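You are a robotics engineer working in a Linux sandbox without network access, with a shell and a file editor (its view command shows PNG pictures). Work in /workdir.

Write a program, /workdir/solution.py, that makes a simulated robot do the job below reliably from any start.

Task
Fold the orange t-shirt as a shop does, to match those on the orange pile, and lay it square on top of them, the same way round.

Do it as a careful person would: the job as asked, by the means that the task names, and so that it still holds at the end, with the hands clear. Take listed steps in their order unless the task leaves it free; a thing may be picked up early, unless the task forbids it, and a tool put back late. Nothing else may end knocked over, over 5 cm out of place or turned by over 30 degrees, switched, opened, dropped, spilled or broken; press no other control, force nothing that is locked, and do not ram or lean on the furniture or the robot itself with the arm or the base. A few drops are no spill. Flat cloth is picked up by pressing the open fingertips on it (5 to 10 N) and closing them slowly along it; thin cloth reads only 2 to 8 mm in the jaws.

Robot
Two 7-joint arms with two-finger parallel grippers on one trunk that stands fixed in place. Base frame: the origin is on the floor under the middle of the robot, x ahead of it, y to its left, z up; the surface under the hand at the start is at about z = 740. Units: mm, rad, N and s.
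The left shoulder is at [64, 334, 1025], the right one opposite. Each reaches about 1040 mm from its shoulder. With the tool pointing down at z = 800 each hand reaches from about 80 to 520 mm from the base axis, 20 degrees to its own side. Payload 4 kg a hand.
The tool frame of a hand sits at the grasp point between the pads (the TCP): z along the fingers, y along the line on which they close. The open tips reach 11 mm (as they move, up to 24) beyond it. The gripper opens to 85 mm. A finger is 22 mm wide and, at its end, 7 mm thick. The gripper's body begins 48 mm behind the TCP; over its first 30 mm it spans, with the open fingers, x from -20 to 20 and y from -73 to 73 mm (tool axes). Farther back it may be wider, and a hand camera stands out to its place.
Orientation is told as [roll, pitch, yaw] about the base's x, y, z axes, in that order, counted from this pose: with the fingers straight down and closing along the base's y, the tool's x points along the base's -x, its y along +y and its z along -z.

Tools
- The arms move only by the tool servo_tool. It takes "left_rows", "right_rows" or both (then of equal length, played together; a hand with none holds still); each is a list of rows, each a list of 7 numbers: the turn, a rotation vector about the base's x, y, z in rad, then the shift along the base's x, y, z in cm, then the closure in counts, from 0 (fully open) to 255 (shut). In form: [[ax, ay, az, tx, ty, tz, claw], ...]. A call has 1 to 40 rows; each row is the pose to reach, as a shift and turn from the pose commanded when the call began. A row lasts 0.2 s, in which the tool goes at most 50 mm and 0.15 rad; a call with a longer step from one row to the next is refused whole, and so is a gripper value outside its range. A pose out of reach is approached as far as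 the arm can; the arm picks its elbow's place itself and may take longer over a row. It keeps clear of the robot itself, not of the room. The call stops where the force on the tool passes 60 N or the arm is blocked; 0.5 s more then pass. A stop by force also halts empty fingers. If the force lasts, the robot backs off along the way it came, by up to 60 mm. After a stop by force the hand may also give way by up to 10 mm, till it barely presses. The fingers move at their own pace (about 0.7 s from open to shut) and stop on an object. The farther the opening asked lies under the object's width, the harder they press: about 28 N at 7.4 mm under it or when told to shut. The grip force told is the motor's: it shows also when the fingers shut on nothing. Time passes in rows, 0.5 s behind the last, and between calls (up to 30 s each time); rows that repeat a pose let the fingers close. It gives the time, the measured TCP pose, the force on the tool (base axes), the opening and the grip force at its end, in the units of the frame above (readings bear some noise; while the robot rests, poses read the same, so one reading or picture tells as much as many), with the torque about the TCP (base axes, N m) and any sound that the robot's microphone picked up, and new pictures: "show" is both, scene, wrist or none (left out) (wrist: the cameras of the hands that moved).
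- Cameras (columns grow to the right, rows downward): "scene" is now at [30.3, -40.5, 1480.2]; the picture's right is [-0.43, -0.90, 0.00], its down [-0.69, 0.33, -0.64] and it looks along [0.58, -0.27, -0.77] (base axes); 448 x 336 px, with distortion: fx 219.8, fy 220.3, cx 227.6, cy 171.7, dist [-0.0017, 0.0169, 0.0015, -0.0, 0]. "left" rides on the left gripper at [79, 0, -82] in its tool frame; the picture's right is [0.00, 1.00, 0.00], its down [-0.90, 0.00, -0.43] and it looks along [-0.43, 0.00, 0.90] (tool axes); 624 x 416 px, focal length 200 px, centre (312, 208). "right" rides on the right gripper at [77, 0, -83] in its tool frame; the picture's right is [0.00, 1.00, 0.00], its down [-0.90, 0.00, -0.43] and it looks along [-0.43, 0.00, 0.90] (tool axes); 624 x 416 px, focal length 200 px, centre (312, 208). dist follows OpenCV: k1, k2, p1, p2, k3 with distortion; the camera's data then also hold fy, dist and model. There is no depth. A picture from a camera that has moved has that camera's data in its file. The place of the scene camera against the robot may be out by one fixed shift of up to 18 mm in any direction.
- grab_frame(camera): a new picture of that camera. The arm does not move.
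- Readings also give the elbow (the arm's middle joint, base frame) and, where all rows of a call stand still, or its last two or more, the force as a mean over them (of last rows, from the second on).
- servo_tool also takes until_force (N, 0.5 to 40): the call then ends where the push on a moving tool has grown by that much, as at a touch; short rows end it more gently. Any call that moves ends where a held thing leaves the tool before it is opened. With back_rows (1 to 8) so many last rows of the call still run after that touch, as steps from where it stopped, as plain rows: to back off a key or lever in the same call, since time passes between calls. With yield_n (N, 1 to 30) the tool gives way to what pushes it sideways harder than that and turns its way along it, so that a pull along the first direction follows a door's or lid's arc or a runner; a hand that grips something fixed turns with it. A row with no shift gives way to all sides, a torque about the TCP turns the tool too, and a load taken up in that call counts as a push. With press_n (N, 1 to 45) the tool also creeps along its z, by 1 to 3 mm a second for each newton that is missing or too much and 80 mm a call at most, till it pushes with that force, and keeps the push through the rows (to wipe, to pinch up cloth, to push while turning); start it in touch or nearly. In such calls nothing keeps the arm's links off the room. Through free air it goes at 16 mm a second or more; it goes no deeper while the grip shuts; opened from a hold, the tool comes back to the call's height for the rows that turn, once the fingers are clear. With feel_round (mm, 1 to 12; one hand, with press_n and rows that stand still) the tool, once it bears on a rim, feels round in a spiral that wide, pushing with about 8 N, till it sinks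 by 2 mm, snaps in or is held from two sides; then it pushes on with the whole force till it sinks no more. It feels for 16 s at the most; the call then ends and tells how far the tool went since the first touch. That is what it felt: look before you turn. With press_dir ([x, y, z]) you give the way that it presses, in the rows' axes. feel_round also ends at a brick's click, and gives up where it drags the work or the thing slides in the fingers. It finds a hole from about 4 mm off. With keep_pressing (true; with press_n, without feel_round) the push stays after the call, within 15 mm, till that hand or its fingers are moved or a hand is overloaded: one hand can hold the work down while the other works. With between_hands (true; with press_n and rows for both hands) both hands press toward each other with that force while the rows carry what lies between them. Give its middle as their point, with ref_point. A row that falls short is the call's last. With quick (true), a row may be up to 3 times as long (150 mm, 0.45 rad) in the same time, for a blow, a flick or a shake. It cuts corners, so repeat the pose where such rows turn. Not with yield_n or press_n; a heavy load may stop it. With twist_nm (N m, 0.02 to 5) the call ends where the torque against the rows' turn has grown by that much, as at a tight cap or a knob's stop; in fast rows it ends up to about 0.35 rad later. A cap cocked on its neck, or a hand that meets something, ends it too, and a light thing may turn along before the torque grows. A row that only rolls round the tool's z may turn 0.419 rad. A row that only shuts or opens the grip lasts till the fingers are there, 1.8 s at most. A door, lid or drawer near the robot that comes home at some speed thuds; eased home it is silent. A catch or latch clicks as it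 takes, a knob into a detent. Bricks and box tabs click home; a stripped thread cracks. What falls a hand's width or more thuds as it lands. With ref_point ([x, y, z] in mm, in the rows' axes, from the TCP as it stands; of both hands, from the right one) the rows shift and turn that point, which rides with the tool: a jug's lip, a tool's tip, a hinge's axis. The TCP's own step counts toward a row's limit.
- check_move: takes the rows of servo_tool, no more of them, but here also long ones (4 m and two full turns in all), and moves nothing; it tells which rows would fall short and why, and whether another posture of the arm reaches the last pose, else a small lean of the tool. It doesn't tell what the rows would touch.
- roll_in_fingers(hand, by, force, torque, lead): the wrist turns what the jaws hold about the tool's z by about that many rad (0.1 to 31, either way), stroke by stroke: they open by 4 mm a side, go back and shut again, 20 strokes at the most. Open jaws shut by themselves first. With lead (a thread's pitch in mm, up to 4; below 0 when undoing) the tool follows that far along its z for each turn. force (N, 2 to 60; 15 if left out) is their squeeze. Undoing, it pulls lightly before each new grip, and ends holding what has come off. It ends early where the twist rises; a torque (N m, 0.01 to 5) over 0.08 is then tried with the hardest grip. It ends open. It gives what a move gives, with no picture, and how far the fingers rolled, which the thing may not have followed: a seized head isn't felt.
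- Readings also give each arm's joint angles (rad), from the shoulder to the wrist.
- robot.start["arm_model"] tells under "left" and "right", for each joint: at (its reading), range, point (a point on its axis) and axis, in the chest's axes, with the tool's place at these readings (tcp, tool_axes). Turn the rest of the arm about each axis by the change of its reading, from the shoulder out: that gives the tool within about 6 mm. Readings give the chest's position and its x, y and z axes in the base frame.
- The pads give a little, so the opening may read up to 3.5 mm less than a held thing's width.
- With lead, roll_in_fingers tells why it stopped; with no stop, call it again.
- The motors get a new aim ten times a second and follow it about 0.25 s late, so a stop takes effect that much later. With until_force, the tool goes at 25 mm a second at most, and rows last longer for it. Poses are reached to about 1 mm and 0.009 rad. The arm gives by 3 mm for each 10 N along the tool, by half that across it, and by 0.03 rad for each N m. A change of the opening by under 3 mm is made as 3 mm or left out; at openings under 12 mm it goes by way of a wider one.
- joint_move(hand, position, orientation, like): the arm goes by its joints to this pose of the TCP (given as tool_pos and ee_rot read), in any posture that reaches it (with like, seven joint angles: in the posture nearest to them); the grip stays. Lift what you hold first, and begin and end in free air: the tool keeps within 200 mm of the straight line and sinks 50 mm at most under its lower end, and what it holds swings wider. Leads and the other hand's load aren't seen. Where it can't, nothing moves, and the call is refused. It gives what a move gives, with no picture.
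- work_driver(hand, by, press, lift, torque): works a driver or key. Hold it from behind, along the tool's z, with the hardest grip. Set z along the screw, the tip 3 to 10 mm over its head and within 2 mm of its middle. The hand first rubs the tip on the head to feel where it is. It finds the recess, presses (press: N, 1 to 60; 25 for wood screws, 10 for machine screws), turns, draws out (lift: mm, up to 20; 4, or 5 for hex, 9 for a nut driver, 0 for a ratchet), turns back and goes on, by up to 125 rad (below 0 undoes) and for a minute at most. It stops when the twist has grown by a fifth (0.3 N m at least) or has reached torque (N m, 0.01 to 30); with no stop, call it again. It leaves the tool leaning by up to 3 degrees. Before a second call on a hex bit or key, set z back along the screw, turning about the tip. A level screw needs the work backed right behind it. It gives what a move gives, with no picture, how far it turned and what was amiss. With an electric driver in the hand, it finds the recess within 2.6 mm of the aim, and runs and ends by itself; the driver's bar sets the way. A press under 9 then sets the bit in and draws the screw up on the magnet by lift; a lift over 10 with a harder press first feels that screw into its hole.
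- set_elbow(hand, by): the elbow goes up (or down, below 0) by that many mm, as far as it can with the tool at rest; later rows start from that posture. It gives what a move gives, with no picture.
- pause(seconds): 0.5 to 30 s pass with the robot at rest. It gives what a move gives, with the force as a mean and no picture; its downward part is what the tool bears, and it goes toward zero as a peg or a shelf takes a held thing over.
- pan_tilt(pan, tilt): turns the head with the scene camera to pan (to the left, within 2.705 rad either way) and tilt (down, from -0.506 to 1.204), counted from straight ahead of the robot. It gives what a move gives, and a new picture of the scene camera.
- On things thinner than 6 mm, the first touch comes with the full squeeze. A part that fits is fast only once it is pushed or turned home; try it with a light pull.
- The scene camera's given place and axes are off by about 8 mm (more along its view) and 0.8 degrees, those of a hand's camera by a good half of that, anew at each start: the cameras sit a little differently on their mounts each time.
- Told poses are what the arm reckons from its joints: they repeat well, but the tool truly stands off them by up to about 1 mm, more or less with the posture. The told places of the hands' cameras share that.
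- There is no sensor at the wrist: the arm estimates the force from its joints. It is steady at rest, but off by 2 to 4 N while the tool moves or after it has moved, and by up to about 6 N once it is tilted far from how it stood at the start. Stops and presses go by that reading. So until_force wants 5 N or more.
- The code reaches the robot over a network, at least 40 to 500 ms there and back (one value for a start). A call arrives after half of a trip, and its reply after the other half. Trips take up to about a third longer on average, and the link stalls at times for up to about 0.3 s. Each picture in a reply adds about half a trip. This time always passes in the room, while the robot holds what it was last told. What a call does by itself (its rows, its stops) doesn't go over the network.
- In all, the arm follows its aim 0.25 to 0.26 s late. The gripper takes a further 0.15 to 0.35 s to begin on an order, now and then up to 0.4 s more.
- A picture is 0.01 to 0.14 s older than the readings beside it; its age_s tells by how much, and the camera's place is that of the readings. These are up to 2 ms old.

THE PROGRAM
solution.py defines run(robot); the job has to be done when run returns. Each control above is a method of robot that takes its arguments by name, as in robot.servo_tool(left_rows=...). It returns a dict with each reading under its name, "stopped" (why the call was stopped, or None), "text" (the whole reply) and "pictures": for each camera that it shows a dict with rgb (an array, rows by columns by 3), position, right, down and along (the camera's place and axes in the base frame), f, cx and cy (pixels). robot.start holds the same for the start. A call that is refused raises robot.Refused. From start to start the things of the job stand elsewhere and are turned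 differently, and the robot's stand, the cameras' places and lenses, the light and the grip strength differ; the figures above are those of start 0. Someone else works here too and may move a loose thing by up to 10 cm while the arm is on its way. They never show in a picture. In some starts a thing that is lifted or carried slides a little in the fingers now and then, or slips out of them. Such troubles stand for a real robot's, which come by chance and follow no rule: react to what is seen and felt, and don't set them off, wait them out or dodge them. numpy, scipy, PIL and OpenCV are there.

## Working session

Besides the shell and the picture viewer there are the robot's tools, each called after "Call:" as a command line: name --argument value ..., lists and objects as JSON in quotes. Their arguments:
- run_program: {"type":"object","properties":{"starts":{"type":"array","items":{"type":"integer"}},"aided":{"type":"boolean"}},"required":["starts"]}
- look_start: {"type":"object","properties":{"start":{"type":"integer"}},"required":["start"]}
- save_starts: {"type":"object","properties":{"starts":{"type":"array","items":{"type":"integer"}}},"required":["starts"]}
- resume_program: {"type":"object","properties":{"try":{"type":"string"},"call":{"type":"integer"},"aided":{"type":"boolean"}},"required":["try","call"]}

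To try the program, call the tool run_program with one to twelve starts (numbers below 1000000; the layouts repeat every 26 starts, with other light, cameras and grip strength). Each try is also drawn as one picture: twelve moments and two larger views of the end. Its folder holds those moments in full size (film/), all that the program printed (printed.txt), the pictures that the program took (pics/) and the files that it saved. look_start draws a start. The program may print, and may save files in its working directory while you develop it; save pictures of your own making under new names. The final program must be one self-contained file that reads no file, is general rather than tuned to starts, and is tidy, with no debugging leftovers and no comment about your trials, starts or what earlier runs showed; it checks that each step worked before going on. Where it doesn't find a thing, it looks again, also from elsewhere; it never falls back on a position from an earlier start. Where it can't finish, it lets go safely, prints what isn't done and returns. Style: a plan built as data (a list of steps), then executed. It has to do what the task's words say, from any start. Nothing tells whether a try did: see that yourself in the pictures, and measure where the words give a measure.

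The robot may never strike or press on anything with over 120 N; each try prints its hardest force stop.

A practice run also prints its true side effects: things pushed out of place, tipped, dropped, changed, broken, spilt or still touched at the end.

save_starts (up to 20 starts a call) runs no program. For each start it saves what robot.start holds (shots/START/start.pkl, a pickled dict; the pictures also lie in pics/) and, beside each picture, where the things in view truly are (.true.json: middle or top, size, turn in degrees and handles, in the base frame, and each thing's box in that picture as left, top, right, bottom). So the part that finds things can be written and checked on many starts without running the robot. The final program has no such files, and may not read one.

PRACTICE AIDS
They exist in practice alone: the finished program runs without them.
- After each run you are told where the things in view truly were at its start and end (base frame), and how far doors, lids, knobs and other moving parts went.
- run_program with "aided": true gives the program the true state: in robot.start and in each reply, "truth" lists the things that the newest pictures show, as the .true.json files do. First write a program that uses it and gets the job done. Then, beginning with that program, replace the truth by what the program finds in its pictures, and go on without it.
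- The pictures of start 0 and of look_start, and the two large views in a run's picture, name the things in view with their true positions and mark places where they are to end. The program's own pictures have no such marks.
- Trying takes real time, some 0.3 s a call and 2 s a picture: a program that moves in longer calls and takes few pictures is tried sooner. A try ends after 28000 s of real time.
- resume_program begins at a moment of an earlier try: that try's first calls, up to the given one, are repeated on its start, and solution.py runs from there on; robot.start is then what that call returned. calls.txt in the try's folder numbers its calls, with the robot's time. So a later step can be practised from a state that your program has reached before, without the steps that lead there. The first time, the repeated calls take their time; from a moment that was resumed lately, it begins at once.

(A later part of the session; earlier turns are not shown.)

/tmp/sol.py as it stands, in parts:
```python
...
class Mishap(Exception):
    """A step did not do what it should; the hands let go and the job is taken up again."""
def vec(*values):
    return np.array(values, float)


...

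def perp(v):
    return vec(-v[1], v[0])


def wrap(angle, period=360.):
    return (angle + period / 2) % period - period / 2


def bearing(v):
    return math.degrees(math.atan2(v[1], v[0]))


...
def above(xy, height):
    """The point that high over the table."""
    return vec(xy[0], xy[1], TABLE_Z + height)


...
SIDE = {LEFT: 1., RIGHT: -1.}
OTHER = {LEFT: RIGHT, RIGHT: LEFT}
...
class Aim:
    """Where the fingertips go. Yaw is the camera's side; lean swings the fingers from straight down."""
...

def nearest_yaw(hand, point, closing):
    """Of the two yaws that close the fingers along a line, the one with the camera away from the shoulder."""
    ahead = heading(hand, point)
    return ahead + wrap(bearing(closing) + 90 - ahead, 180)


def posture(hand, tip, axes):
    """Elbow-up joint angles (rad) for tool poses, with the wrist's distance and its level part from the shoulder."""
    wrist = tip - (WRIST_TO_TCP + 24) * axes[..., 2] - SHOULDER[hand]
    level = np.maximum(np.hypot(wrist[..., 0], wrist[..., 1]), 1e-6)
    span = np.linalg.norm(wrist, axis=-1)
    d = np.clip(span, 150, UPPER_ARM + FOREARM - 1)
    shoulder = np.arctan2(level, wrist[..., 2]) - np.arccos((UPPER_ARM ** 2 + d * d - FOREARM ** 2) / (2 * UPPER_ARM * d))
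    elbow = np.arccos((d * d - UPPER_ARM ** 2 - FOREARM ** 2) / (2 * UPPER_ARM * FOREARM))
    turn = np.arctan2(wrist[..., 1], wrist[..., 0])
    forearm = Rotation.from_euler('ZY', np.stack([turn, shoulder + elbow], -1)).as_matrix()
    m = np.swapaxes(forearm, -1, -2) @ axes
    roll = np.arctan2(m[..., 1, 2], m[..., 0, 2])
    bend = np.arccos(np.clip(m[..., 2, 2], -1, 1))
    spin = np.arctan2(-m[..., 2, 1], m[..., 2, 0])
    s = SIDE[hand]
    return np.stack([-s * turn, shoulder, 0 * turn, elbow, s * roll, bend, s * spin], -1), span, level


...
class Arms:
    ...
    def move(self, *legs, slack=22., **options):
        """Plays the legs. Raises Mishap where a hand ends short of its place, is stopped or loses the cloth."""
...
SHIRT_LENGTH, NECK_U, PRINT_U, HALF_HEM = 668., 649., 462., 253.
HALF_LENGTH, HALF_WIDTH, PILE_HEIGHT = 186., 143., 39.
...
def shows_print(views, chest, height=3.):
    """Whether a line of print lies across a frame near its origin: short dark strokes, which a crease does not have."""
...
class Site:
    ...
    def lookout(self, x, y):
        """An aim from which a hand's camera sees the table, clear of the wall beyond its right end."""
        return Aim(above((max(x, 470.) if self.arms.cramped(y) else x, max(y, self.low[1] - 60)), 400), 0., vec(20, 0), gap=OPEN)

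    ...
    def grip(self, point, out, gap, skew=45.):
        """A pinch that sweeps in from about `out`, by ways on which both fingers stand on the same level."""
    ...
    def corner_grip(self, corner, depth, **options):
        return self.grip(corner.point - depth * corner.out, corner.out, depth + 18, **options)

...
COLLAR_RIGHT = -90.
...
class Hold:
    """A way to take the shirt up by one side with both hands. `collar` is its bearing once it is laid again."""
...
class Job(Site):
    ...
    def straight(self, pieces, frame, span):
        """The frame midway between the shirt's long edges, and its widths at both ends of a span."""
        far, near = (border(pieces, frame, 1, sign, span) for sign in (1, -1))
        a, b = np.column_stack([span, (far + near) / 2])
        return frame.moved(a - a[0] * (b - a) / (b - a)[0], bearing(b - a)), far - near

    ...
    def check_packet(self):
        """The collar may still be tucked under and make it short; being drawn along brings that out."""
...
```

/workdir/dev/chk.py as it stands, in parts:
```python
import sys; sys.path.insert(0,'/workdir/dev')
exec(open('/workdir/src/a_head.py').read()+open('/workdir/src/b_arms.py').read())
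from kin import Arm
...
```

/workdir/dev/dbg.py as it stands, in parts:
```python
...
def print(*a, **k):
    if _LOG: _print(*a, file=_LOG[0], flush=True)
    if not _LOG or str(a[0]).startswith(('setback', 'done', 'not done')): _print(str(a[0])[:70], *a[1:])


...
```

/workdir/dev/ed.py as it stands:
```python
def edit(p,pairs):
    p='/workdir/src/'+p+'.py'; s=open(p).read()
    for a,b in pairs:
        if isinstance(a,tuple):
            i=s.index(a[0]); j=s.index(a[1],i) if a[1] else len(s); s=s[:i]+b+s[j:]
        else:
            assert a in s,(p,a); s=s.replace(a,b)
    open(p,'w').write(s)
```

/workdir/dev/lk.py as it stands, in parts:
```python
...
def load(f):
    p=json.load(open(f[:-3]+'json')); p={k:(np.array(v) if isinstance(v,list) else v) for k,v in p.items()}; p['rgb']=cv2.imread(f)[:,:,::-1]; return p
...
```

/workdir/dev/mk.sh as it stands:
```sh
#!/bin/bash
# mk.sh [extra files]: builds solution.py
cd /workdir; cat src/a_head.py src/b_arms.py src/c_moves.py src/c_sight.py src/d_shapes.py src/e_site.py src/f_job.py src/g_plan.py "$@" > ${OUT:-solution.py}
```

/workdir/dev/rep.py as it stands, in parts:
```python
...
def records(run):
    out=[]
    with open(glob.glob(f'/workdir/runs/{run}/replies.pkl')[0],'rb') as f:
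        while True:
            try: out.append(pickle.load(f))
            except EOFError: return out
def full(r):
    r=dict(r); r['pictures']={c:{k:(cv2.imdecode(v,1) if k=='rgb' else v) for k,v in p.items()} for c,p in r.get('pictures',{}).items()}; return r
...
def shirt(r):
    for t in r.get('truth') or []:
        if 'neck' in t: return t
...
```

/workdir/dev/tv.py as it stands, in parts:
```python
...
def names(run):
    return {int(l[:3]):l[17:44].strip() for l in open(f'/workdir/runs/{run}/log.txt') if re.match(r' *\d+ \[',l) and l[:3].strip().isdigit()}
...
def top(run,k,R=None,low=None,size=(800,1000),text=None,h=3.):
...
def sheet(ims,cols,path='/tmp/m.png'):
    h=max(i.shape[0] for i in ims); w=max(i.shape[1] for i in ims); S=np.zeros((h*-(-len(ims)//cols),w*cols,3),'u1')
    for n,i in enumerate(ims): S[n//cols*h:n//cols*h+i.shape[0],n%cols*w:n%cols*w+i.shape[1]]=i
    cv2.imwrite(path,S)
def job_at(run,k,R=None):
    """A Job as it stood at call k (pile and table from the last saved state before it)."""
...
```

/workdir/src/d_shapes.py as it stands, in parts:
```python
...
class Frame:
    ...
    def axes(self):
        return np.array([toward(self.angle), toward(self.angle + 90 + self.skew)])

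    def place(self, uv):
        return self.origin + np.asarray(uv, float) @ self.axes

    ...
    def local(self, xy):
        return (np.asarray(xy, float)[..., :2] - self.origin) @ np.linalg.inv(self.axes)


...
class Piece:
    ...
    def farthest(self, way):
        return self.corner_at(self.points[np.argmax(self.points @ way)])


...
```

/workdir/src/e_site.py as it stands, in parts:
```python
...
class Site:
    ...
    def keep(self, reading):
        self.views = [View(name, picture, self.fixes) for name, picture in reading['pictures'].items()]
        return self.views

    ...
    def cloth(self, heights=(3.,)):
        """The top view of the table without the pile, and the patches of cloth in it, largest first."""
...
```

View /tmp/m.png

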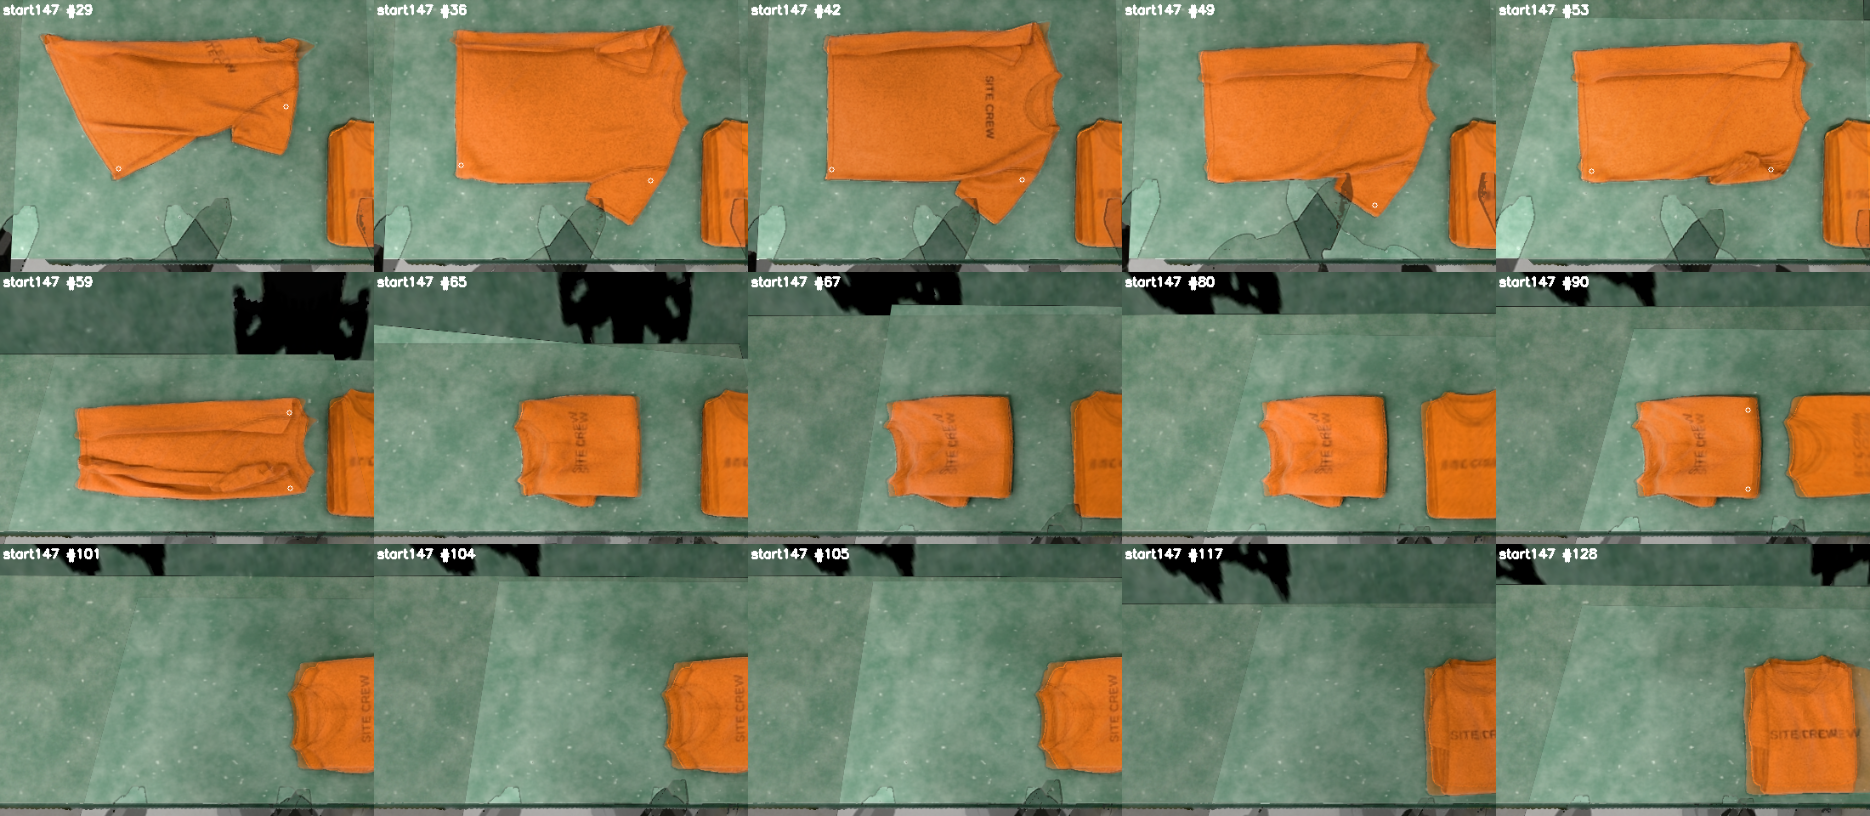

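View /workdir/runs/036_start147/film.png

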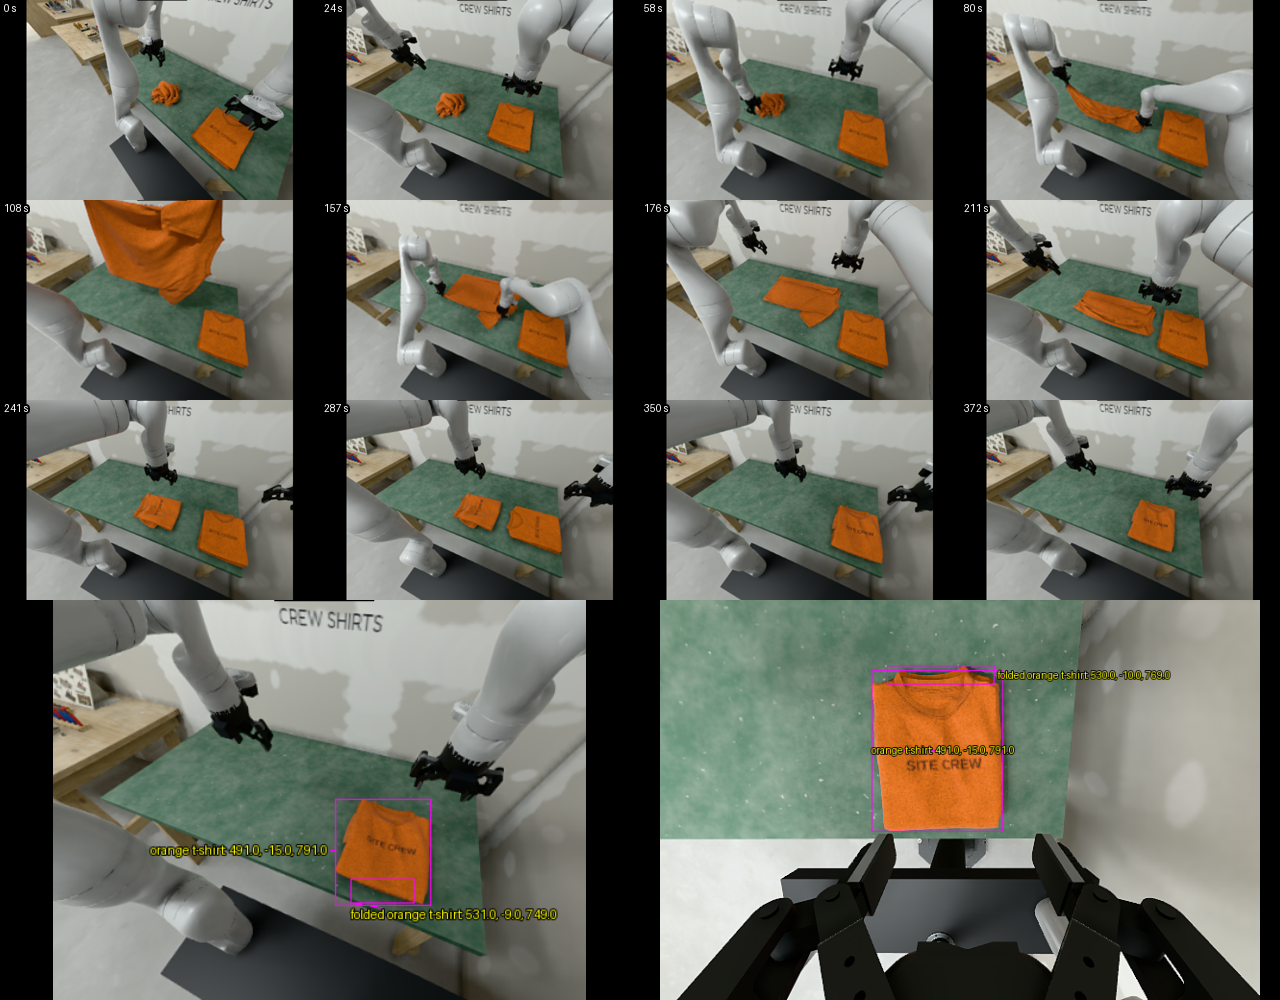

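```bash
cd /workdir; cat > /tmp/p.py <<'EOF'
import sys; sys.path.insert(0,'/workdir/dev')
from tv import *
ims=[]
for run in sys.argv[2:]:
    R=records(run); N=names(run)
    st=sorted((int(re.findall(r'(\d+)\.pkl',p)[0]),p) for p in glob.glob(f'/workdir/runs/{run}/state_*.pkl'))
    for k,p in st:
        idx=pickle.load(open(p,'rb'))[0]
        if idx not in (7,): continue
        kk=max(x[0] for x in R if x[0]<=k and x[3].get('pictures'))
        j=job_at(run,k,R); j.keep(full([x for x in R if x[0]==kk][0][3])); out=[]
        for hs in ((4.,28.),(3.,14.)):
            piece=j.cloth(hs)[1][0]; uv=j.packet.local(piece.edge); s=[]
            for sign in (1,-1):
                s.append((sign*uv[:,1]).max())
            out.append('%s v %.0f %.0f'%(hs[1],*s))
        T=None
        print(run[:3],run[9:],k,' | '.join(out))
EOF
(OMP_NUM_THREADS=1 python /tmp/p.py a $(cd runs; ls -d 036_* 030_*) > /tmp/a.txt 2>&1 & OMP_NUM_THREADS=1 python /tmp/p.py b $(cd runs; ls -d 031_* 029_*) > /tmp/b.txt 2>&1; wait); paste <(cat /tmp/a.txt) <(cat /tmp/b.txt)
```

```text
030 104 48 28.0 v 144 144 | 14.0 v 146 151	029 10 45 28.0 v 147 149 | 14.0 v 148 155
030 105 57 28.0 v 147 148 | 14.0 v 149 155	029 18 46 28.0 v 152 153 | 14.0 v 154 158
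030 106 46 28.0 v 150 151 | 14.0 v 152 159	029 22 61 28.0 v 153 151 | 14.0 v 154 158
030 107 61 28.0 v 143 143 | 14.0 v 145 151	029 23 47 28.0 v 147 149 | 14.0 v 149 156
030 109 48 28.0 v 145 143 | 14.0 v 146 149	029 24 49 28.0 v 151 149 | 14.0 v 151 157
030 111 48 28.0 v 144 143 | 14.0 v 145 150	029 26 83 28.0 v 146 148 | 14.0 v 147 156
030 112 52 28.0 v 148 149 | 14.0 v 149 157	029 33 47 28.0 v 150 152 | 14.0 v 150 158
030 113 45 28.0 v 145 147 | 14.0 v 148 152	029 34 52 28.0 v 145 144 | 14.0 v 147 151
030 115 133 28.0 v 145 144 | 14.0 v 147 151	029 38 47 28.0 v 149 151 | 14.0 v 151 158
036 133 45 28.0 v 144 145 | 14.0 v 146 153	029 39 45 28.0 v 152 152 | 14.0 v 154 159
036 136 81 28.0 v 145 149 | 14.0 v 148 154	029 42 46 28.0 v 149 149 | 14.0 v 150 155
036 136 214 28.0 v 149 147 | 14.0 v 150 154	029 45 46 28.0 v 149 149 | 14.0 v 150 156
036 137 47 28.0 v 146 147 | 14.0 v 147 153	031 116 48 28.0 v 148 148 | 14.0 v 149 154
036 138 52 28.0 v 143 144 | 14.0 v 146 151	031 117 46 28.0 v 149 148 | 14.0 v 150 155
036 140 47 28.0 v 153 156 | 14.0 v 155 164	031 119 58 28.0 v 144 145 | 14.0 v 146 151
036 141 105 28.0 v 148 148 | 14.0 v 149 155	031 120 59 28.0 v 147 147 | 14.0 v 149 154
036 144 46 28.0 v 147 146 | 14.0 v 148 153	031 121 125 28.0 v 147 146 | 14.0 v 149 153
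036 144 62 28.0 v 149 148 | 14.0 v 154 152	031 123 47 28.0 v 148 149 | 14.0 v 148 155
036 147 65 28.0 v 170 145 | 14.0 v 172 152	031 124 52 28.0 v 145 146 | 14.0 v 147 153
036 150 50 28.0 v 147 147 | 14.0 v 148 154	031 125 45 28.0 v 144 143 | 14.0 v 144 151
036 152 48 28.0 v 142 141 | 14.0 v 143 148	031 126 57 28.0 v 144 146 | 14.0 v 147 152
036 155 47 28.0 v 145 144 | 14.0 v 146 150	031 127 46 28.0 v 144 142 | 14.0 v 145 150
```

```bash
cd /workdir; cat > /tmp/s.py <<'EOF'
import sys; sys.path.insert(0,'/workdir/dev')
from tv import *
ims=[]
for run in sys.argv[1:]:
    R=records(run)
    st=sorted((int(re.findall(r'(\d+)\.pkl',p)[0]),p) for p in glob.glob(f'/workdir/runs/{run}/state_*.pkl'))
    got={}
    for k,p in st:
        idx=pickle.load(open(p,'rb'))[0]
        if idx in (5,6): got[idx]=k
    for idx in (5,6):
        k=got[idx]; kk=max(x[0] for x in R if x[0]<=k and x[3].get('pictures')); j=job_at(run,k,R)
        c=j.shirt.place((470,-90 if idx==5 else 0))
        ims.append(cv2.resize(top(run,kk,R,low=c-(230,250),size=(460,500),h=8.),None,fx=1.5,fy=1.5))
sheet(ims,6)
EOF
OMP_NUM_THREADS=1 python /tmp/s.py 036_start{147,133,137,138,140,141,150,152,155}
```

```text
(no output)
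```

View /tmp/m.png

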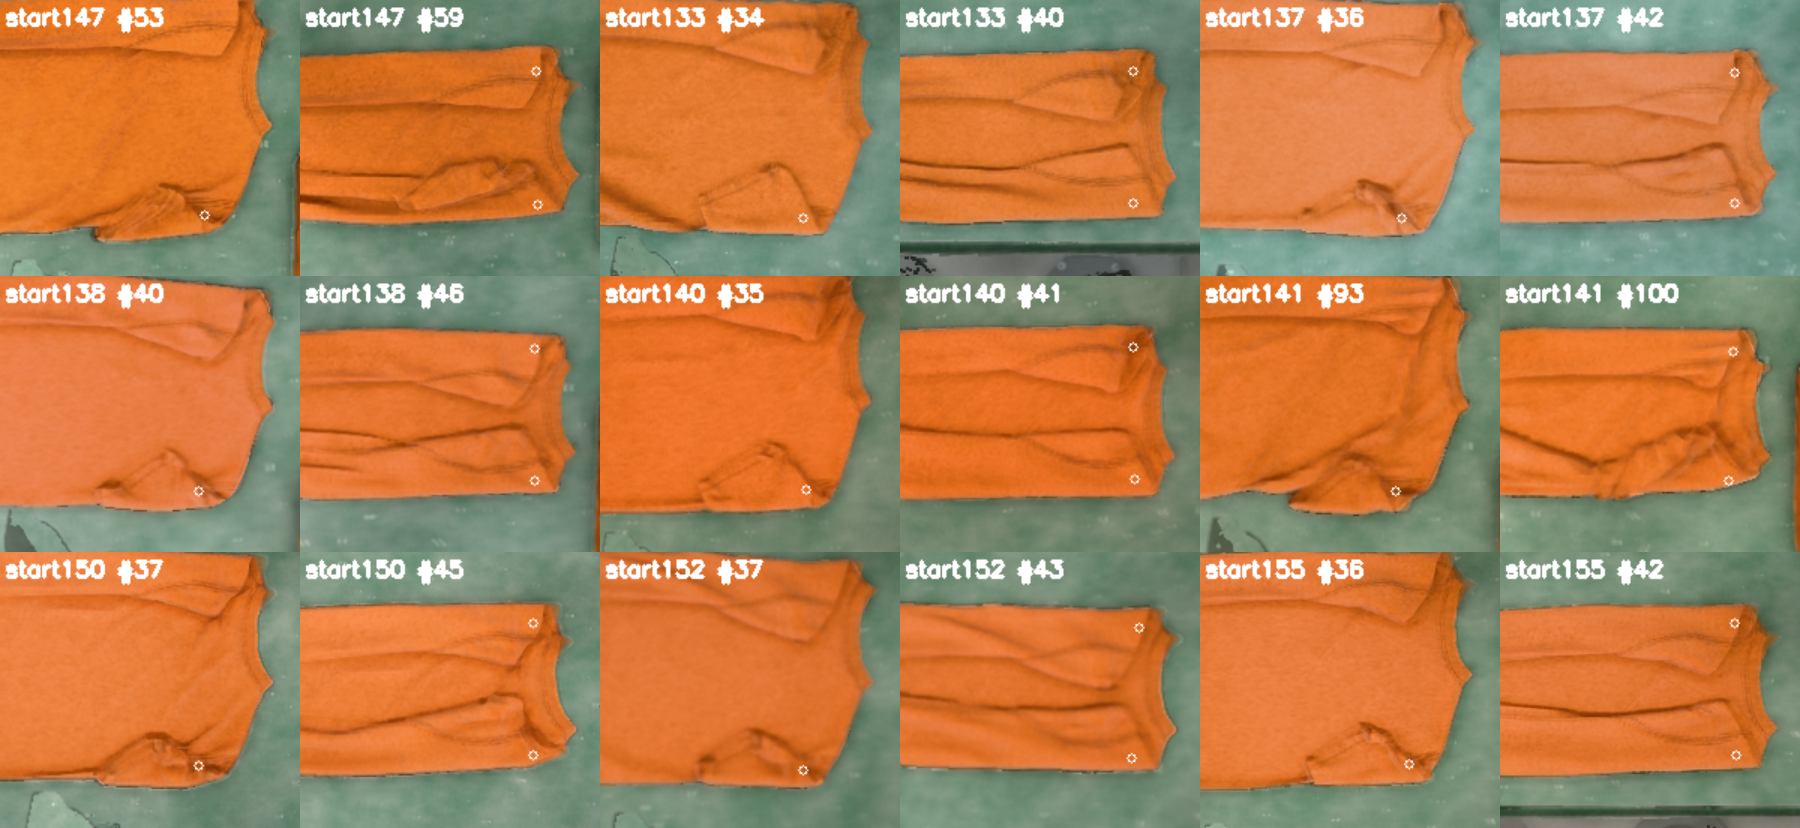

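```bash
cd /workdir; cat > /tmp/q.py <<'EOF'
import sys; sys.path.insert(0,'/workdir/dev')
from tv import *
from scipy.spatial.transform import Rotation
for run in sys.argv[1:]:
    R=records(run); N=names(run)
    st=sorted((int(re.findall(r'(\d+)\.pkl',p)[0]),pickle.load(open(p,'rb'))[0]) for p in glob.glob(f'/workdir/runs/{run}/state_*.pkl'))
    for (k4,i4),(k5,i5) in zip(st,st[1:]):
        if (i4,i5)!=(4,5): continue
        a=job_at(run,k4,R); b=job_at(run,k5,R); f=a.shirt
        tip=f.local(a.outline.farthest(m.vec(.2,-1)@f.axes).point)
        uv0=f.local(a.outline.points); uv=f.local(b.outline.points)
        side=np.median(uv[(uv[:,0]>40)&(uv[:,0]<280)&(uv[:,1]<-150),1])
        w=uv[(uv[:,0]>300)&(uv[:,0]<500)]; o=w[np.argmin(w[:,1])]; w2=uv[(uv[:,0]>500)]; o2=w2[np.argmin(w2[:,1])]
        rs=[x[3] for x in R if k4<x[0]<=k5 and x[1]=='servo_tool' and 'refused' not in x[3] and x[3]['right_finger_gap']<10]
        ax=[Rotation.from_euler('xyz',r['right_ee_rot']).as_matrix()@m.FINGERS_DOWN for r in (rs[0],rs[-1])]
        tp=[f.local(np.array(r['right_tool_pos'])+24*x[:,2]) for r,x in zip((rs[0],rs[-1]),ax)]
        print('%3.0f'%(side-o[1]),run[:3],run[9:],'L%d'%(int(run[9:])%26),'at u%.0f'%o[0],'top %.0f'%(side-o2[1]),'side %.0f'%side,'tip',tip.round(),'pinch',tp[0].round(),'end',tp[1].round(),'close %.0f'%m.wrap(m.bearing(ax[0][:2,1])-f.angle,180),'lean',(57*ax[0][:2,2]@f.axes.T).round(),(57*ax[1][:2,2]@f.axes.T).round(),'g%.1f'%rs[0]['right_finger_gap'])
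EOF
(OMP_NUM_THREADS=1 python /tmp/q.py $(cd runs; ls -d 036_* 030_*) > /tmp/a.txt 2>&1 & OMP_NUM_THREADS=1 python /tmp/q.py $(cd runs; ls -d 031_* 029_*) > /tmp/b.txt 2>&1; wait); cat /tmp/a.txt /tmp/b.txt | sort -n | tr -s ' '
```

```text
-16 030 107 L3 at u335 top -33 side -250 tip [ 504. -359.] pinch [ 499. -328.] end [ 499. -176.] close -15 lean [-0. 0.] [-0. -0.] g3.2
 -7 030 104 L0 at u303 top -16 side -251 tip [ 513. -321.] pinch [ 506. -293.] end [ 506. -182.] close -76 lean [-0. 0.] [-0. 0.] g3.6
 -3 029 33 L7 at u355 top -8 side -257 tip [ 505. -375.] pinch [ 499. -346.] end [ 499. -160.] close -78 lean [-0. -0.] [-0. -0.] g2.8
 -3 031 117 L13 at u302 top -18 side -253 tip [ 520. -318.] pinch [ 514. -288.] end [ 514. -178.] close -78 lean [0. 0.] [0. 0.] g2.2
 -3 031 120 L16 at u448 top -6 side -252 tip [ 519. -321.] pinch [ 510. -292.] end [ 510. -182.] close -74 lean [0. 0.] [0. 0.] g2.8
 -0 030 115 L11 at u305 top -5 side -253 tip [ 494. -349.] pinch [ 494. -319.] end [ 494. -187.] close -89 lean [-0. -0.] [-0. -0.] g4.0
 -0 036 138 L8 at u303 top -1 side -254 tip [ 510. -360.] pinch [ 505. -329.] end [ 505. -175.] close -80 lean [-0. -0.] [-0. -0.] g3.1
 -0 036 152 L22 at u304 top -0 side -253 tip [ 494. -354.] pinch [ 492. -323.] end [ 492. -184.] close -87 lean [-0. -0.] [-0. -0.] g3.7
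 -0 036 155 L25 at u305 top -2 side -253 tip [ 510. -357.] pinch [ 507. -326.] end [ 507. -178.] close -83 lean [0. 0.] [ 0. -0.] g4.3
 1 029 22 L22 at u433 top -24 side -250 tip [ 523. -306.] pinch [ 514. -277.] end [ 515. -167.] close -73 lean [4. 1.] [-0. 0.] g3.6
 1 029 24 L24 at u300 top -8 side -254 tip [ 490. -333.] pinch [ 491. -303.] end [ 490. -192.] close 90 lean [-0. 0.] [-0. -0.] g4.0
 1 030 110 L6 at u305 top -12 side -255 tip [ 525. -369.] pinch [ 518. -339.] end [ 518. -166.] close -33 lean [ 0. -0.] [ 0. -0.] g3.2
 1 031 119 L15 at u301 top -12 side -252 tip [ 506. -327.] pinch [ 502. -298.] end [ 501. -188.] close -81 lean [-0. -0.] [-0. -0.] g3.6
 1 031 121 L17 at u303 top -6 side -259 tip [ 526. -376.] pinch [ 521. -346.] end [ 521. -160.] close -79 lean [0. 0.] [ 0. -0.] g4.4
 1 036 140 L10 at u483 top -1 side -255 tip [ 513. -373.] pinch [ 507. -343.] end [ 507. -162.] close -79 lean [-0. 0.] [-0. 0.] g2.5
 2 029 34 L8 at u487 top 1 side -254 tip [ 511. -367.] pinch [ 505. -338.] end [ 505. -168.] close -78 lean [-0. -0.] [-0. -0.] g3.3
 2 030 112 L8 at u461 top -1 side -255 tip [ 505. -369.] pinch [ 499. -340.] end [ 498. -166.] close -77 lean [ 0. -0.] [ 0. -0.] g2.0
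 2 036 133 L3 at u349 top -3 side -253 tip [ 518. -379.] pinch [ 511. -350.] end [ 512. -157.] close -78 lean [-0. -0.] [-0. -0.] g2.7
 2 036 136 L6 at u427 top -0 side -251 tip [ 510. -368.] pinch [ 502. -339.] end [ 501. -167.] close -74 lean [-0. 0.] [ 0. -0.] g2.9
 2 036 136 L6 at u464 top 1 side -253 tip [ 520. -362.] pinch [ 513. -333.] end [ 512. -172.] close -78 lean [-0. 0.] [-0. -0.] g4.0
 3 031 123 L19 at u481 top 2 side -255 tip [ 512. -366.] pinch [ 507. -337.] end [ 507. -169.] close -80 lean [-0. -0.] [-0. -0.] g2.3
 3 036 150 L20 at u479 top 2 side -251 tip [ 495. -343.] pinch [ 495. -313.] end [ 494. -192.] close -90 lean [-0. 0.] [-0. 0.] g3.6
 4 029 45 L19 at u304 top -3 side -259 tip [ 521. -380.] pinch [ 514. -351.] end [ 514. -154.] close -78 lean [-0. 0.] [-0. -0.] g3.3
 4 031 125 L21 at u496 top 4 side -258 tip [ 513. -362.] pinch [ 507. -331.] end [ 508. -174.] close -81 lean [-0. -0.] [-0. -0.] g3.6
 4 036 137 L7 at u498 top 5 side -251 tip [ 498. -340.] pinch [ 498. -310.] end [ 498. -195.] close -89 lean [0. 0.] [-0. -0.] g4.1
 5 029 26 L0 at u483 top 3 side -252 tip [ 509. -357.] pinch [ 505. -328.] end [ 506. -178.] close -83 lean [0. 0.] [0. 0.] g2.4
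 6 029 26 L0 at u420 top -26 side -250 tip [ 529. -295.] pinch [ 521. -267.] end [ 520. -156.] close -74 lean [0. 0.] [0. 0.] g2.8
 6 030 113 L9 at u448 top 1 side -256 tip [ 506. -344.] pinch [ 499. -315.] end [ 498. -191.] close -75 lean [-0. -0.] [-0. -0.] g3.2
 6 031 127 L23 at u361 top 2 side -253 tip [ 510. -365.] pinch [ 506. -335.] end [ 506. -170.] close -83 lean [-0. 0.] [-0. 0.] g2.9
 7 031 121 L17 at u382 top 6 side -246 tip [ 470. -334.] pinch [ 468. -304.] end [ 468. -194.] close -84 lean [-0. -0.] [-0. -0.] g4.0
 8 029 23 L23 at u499 top 8 side -255 tip [ 509. -357.] pinch [ 506. -326.] end [ 505. -178.] close -85 lean [-0. 0.] [-0. -0.] g2.2
 8 030 106 L2 at u477 top 4 side -248 tip [ 493. -336.] pinch [ 487. -306.] end [ 486. -195.] close -79 lean [-0. 0.] [-0. 0.] g2.3
 9 029 38 L12 at u473 top 7 side -257 tip [ 518. -368.] pinch [ 512. -339.] end [ 512. -168.] close -79 lean [ 0. -0.] [ 0. -0.] g3.7
 9 030 114 L10 at u493 top 8 side -244 tip [ 510. -353.] pinch [ 506. -324.] end [ 506. -181.] close -82 lean [-0. 0.] [-0. 0.] g4.3
 10 036 141 L11 at u451 top 8 side -249 tip [ 489. -353.] pinch [ 486. -322.] end [ 486. -183.] close -84 lean [ 0. -0.] [ 0. -0.] g3.2
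 11 029 18 L18 at u498 top 11 side -250 tip [ 500. -353.] pinch [ 501. -323.] end [ 501. -182.] close 87 lean [-0. 0.] [-0. 0.] g2.8
 12 029 10 L10 at u429 top -0 side -258 tip [ 493. -334.] pinch [ 495. -305.] end [ 495. -195.] close 87 lean [-0. 0.] [-0. -0.] g4.8
 13 029 42 L16 at u482 top 12 side -254 tip [ 514. -352.] pinch [ 507. -323.] end [ 507. -183.] close -78 lean [-1. 0.] [-0. -0.] g3.6
 13 031 126 L22 at u493 top 11 side -257 tip [ 502. -360.] pinch [ 502. -330.] end [ 501. -177.] close 88 lean [ 4. -0.] [ 0. -0.] g2.7
 13 036 147 L17 at u435 top 6 side -251 tip [ 503. -356.] pinch [ 497. -327.] end [ 497. -179.] close -78 lean [-0. -0.] [-8. -0.] g2.9
 14 030 109 L5 at u448 top 14 side -253 tip [ 503. -344.] pinch [ 500. -315.] end [ 500. -191.] close -84 lean [-0. 0.] [-0. -0.] g3.6
 17 031 116 L12 at u430 top -1 side -251 tip [ 512. -319.] pinch [ 506. -289.] end [ 505. -179.] close -78 lean [0. 0.] [-0. 0.] g2.9
 21 031 124 L20 at u447 top 10 side -258 tip [ 503. -348.] pinch [ 498. -318.] end [ 498. -187.] close -81 lean [11. 2.] [8. 0.] g2.4
 24 030 111 L7 at u495 top 25 side -247 tip [ 511. -356.] pinch [ 513. -325.] end [ 512. -179.] close -90 lean [-0. 0.] [-0. 0.] g2.3
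 25 036 144 L14 at u460 top 17 side -250 tip [ 507. -358.] pinch [ 505. -328.] end [ 505. -177.] close -85 lean [-0. 0.] [-0. 0.] g3.5
 28 029 39 L13 at u439 top 22 side -252 tip [ 500. -346.] pinch [ 498. -315.] end [ 498. -189.] close -85 lean [-0. 0.] [-0. 0.] g2.4
 30 030 105 L1 at u419 top -15 side -249 tip [ 518. -325.] pinch [ 506. -297.] end [ 507. -187.] close -66 lean [0. 0.] [0. 0.] g4.3
 30 030 115 L11 at u417 top 12 side -247 tip [ 485. -349.] pinch [ 484. -319.] end [ 484. -187.] close -87 lean [-0. 0.] [-0. 0.] g2.3
```

```bash
cd /workdir; cat > /tmp/e5.py <<'EOF'
import sys; sys.path.insert(0,'/workdir/dev')
from ed import edit
edit('f_job',[
("max(-2 * HALF_HEM - v, v + 110)))","max(14 - 2 * HALF_HEM - v, v + 115)))"),
(("        if np.abs(widths + 6","        if not shows_print(self.views, self.packet"),
"""        uv = self.packet.local(piece.points)
        if np.abs(widths + 6 - 2 * HALF_WIDTH).max() > 36 or not -55 < uv[:, 0].max() - HALF_LENGTH < 25:
            raise Mishap('the folded shirt is not the size of those on the pile')
        if np.abs(uv[piece.clear, 1]).max() > max(widths.max() / 2, HALF_WIDTH) + 17:
            raise Mishap('a sleeve sticks out of the folded shirt')
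"""),
])
EOF
python /tmp/e5.py; cat > /tmp/p.py <<'EOF'
import sys; sys.path.insert(0,'/workdir/dev')
from tv import *
for run in sys.argv[1:]:
    R=records(run); out=[]
    for k,p in sorted((int(re.findall(r'(\d+)\.pkl',p)[0]),p) for p in glob.glob(f'/workdir/runs/{run}/state_*.pkl')):
        if pickle.load(open(p,'rb'))[0] not in (7,8): continue
        kk=max(x[0] for x in R if x[0]<=k and x[3].get('pictures'))
        j=job_at(run,k,R); j.keep(full([x for x in R if x[0]==kk][0][3]))
        try: j.check_packet(); s=''
        except m.Mishap as e: s='!'+str(e)[:12]
        piece=j.cloth((4.,28.))[1][0]; w=j.straight([piece],j.packet,(-140,110))[1]
        out.append('%.0f%s'%(np.abs(j.packet.local(piece.edge)[:,1]).max()-max(w.max()/2,143),s))
    print(run[9:]+':'+','.join(out),end='  ')
EOF
(OMP_NUM_THREADS=1 python /tmp/p.py $(cd runs; ls -d 036_* 030_*) > /tmp/a.txt 2>&1 & OMP_NUM_THREADS=1 python /tmp/p.py $(cd runs; ls -d 031_* 029_*) > /tmp/b.txt 2>&1; wait); cat /tmp/a.txt /tmp/b.txt; echo; dev/mk.sh; cp solution.py /tmp/sol.py; OMP_NUM_THREADS=1 timeout 400 python dev/mock.py 0 4 11 20 | grep -v MOCK; python -m pyflakes solution.py 2>&1 | head; grep -n "#" solution.py | grep -v -- "----" ; grep -nE "open\(|pickle|truth|import os|time\." solution.py; awk '{ if (length>150) n++ } END {print n+0, NR}' solution.py
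```

```text
104:-1,-2  105:-1,-1  106:-1,-1  107:-2,-2  108:  109:0,1  110:  111:-2,-3  112:-2,-3  113:0,-0  114:  115:-3,-4  133:-0,-0  134:  136:1,0,4,4  137:-1,-1  138:-1,1  140:-1,-0  141:-1,-1  144:-1,-2,-2  147:22!a sleeve sti,19!a sleeve sti  150:-3,-1  152:-1,-2  155:0,0  10:0,-1  18:-1,-2  22:-7,-7  23:0,-1  24:0,-0  26:0,1  33:3,0  34:1,-0  38:-1,-1  39:-2,-0  42:-2,-2  45:-1,-0  116:-2,-2  117:-1,-4  118:  119:-5,-5  120:-1,-2  121:-2,-2  123:-1,-1  124:-0,-2  125:-0,-1  126:1,-1  127:-2,-3  129:  
== layout 0 (466, -762)
done
   sim 280 s, cpu 15 s, elbows 8 calls 80 [None, '-90.0 -6', '-90.0 -14']
== layout 4 (417, 88)
done
   sim 312 s, cpu 14 s, elbows 10 calls 118 [None, '-90.0 -5', '-90.0 -14']
== layout 11 (466, -62)
done
   sim 303 s, cpu 14 s, elbows 8 calls 108 [None, '-90.0 -6', '-90.0 -14']
== layout 20 (416, -912)
done
   sim 276 s, cpu 15 s, elbows 8 calls 81 [None, '-90.0 -6', '-90.0 -14']
python3.13: No module named pyflakes
1334:    def check_open(self):
1 1652
```

```bash
cd /workdir; cat > /tmp/e6.py <<'EOF'
import sys; sys.path.insert(0,'/workdir/dev')
from ed import edit
edit('f_job',[("max(widths.max() / 2, HALF_WIDTH) + 17:","max(widths.max() / 2, HALF_WIDTH) + 15:")])
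edit('b_arms',[("by=float(max(sunk, 0) + 15))","by=float(np.clip(sunk, 0, 350) + 15))")])
EOF
python /tmp/e6.py; dev/mk.sh; awk 'length>140 {print NR": "$0}' solution.py; python - <<'EOF'
import ast,re
s=open('/workdir/solution.py').read(); t=ast.parse(s)
names=[n.name for n in ast.walk(t) if isinstance(n,(ast.FunctionDef,ast.ClassDef))]+[x.id for n in t.body if isinstance(n,ast.Assign) for x in ast.walk(n) if isinstance(x,ast.Name) and isinstance(x.ctx,ast.Store)]
print('unused:',[n for n in names if len(re.findall(r'\b'+n+r'\b',s))<2])
EOF
rm -rf /tmp/src_037; cp -r src /tmp/src_037; cp solution.py /tmp/sol.py; OMP_NUM_THREADS=1 timeout 200 python dev/mock.py 6 | grep -v MOCK; tail -5 solution.py
```

```text
1193:         arms.move({hand: Aim(above((grip.point + (x, start)) / 2, 450), 0.), other: self.lookout(420, min(way * start - 450, way * arms.tip(other)[1]) * way)},
1213:             yield Hold({sharp: self.corner_grip(ends[sharp], 32.), OTHER[sharp]: self.corner_grip(shoulder, 28.)}, SIDE[sharp] * COLLAR_RIGHT)
unused: ['perp', 'nearest_yaw', 'run']
== layout 6 (566, -63)
done
   sim 290 s, cpu 14 s, elbows 7 calls 104 [None, '-90.0 -6', '-90.0 -14']
    job = Job(robot)
    undone = execute(job)
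    if undone and job.home and not succeeds(job, Job.put_pile_back):
        succeeds(job, Job.let_go)
    print('not done: ' + '; '.join(step.goal for step in undone) if undone else 'done')
```

```bash
cd /workdir; cat > /tmp/e7.py <<'EOF'
import sys; sys.path.insert(0,'/workdir/dev')
from ed import edit
edit('b_arms',[(("def nearest_yaw(","def posture("),"")])
s=open('/workdir/src/a_head.py').read(); i=s.index('def perp('); j=s.find('def ',i+5)
open('/workdir/src/a_head.py','w').write(s[:i]+s[j:] if j>0 else s[:i].rstrip()+'\n')
edit('f_job',[
("""        arms.move({hand: Aim(above((grip.point + (x, start)) / 2, 450), 0.), other: self.lookout(420, min(way * start - 450, way * arms.tip(other)[1]) * way)},
""","""        clear = self.lookout(420, way * min(way * start - 450, way * arms.tip(other)[1]))
        arms.move({hand: Aim(above((grip.point + (x, start)) / 2, 450), 0.), other: clear},
"""),
("""            yield Hold({sharp: self.corner_grip(ends[sharp], 32.), OTHER[sharp]: self.corner_grip(shoulder, 28.)}, SIDE[sharp] * COLLAR_RIGHT)
""","""            grips = {sharp: self.corner_grip(ends[sharp], 32.), OTHER[sharp]: self.corner_grip(shoulder, 28.)}
            yield Hold(grips, SIDE[sharp] * COLLAR_RIGHT)
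"""),
])
EOF
python /tmp/e7.py; dev/mk.sh; cp solution.py /tmp/sol.py; OMP_NUM_THREADS=1 timeout 200 python dev/mock.py 6 22 | grep -v MOCK; sed -n 24,60p solution.py; rm -rf /tmp/src_037; cp -r src /tmp/src_037; md5sum solution.py
```

```text
== layout 6 (566, -63)
done
   sim 290 s, cpu 14 s, elbows 7 calls 104 [None, '-90.0 -6', '-90.0 -14']
== layout 22 (416, -812)
done
   sim 293 s, cpu 13 s, elbows 9 calls 81 [None, '-90.0 -6', '-90.0 -14']
    """A step did not do what it should; the hands let go and the job is taken up again."""


def vec(*values):
    return np.array(values, float)


def norm(v):
    return float(np.linalg.norm(v))


def unit(v):
    return np.asarray(v, float) / max(norm(v), 1e-9)


def wrap(angle, period=360.):
    return (angle + period / 2) % period - period / 2


def bearing(v):
    return math.degrees(math.atan2(v[1], v[0]))


def toward(angle):
    return vec(math.cos(math.radians(angle)), math.sin(math.radians(angle)))


def above(xy, height):
    """The point that high over the table."""
    return vec(xy[0], xy[1], TABLE_Z + height)


# ---------------------------------------------------------------- arms

SHOULDER = {LEFT: vec(60, 335, 1025), RIGHT: vec(60, -335, 1025)}
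SIDE = {LEFT: 1., RIGHT: -1.}
OTHER = {LEFT: RIGHT, RIGHT: LEFT}
5c4f774bb9e1dd2105f7483a7a811fa6  solution.py
```

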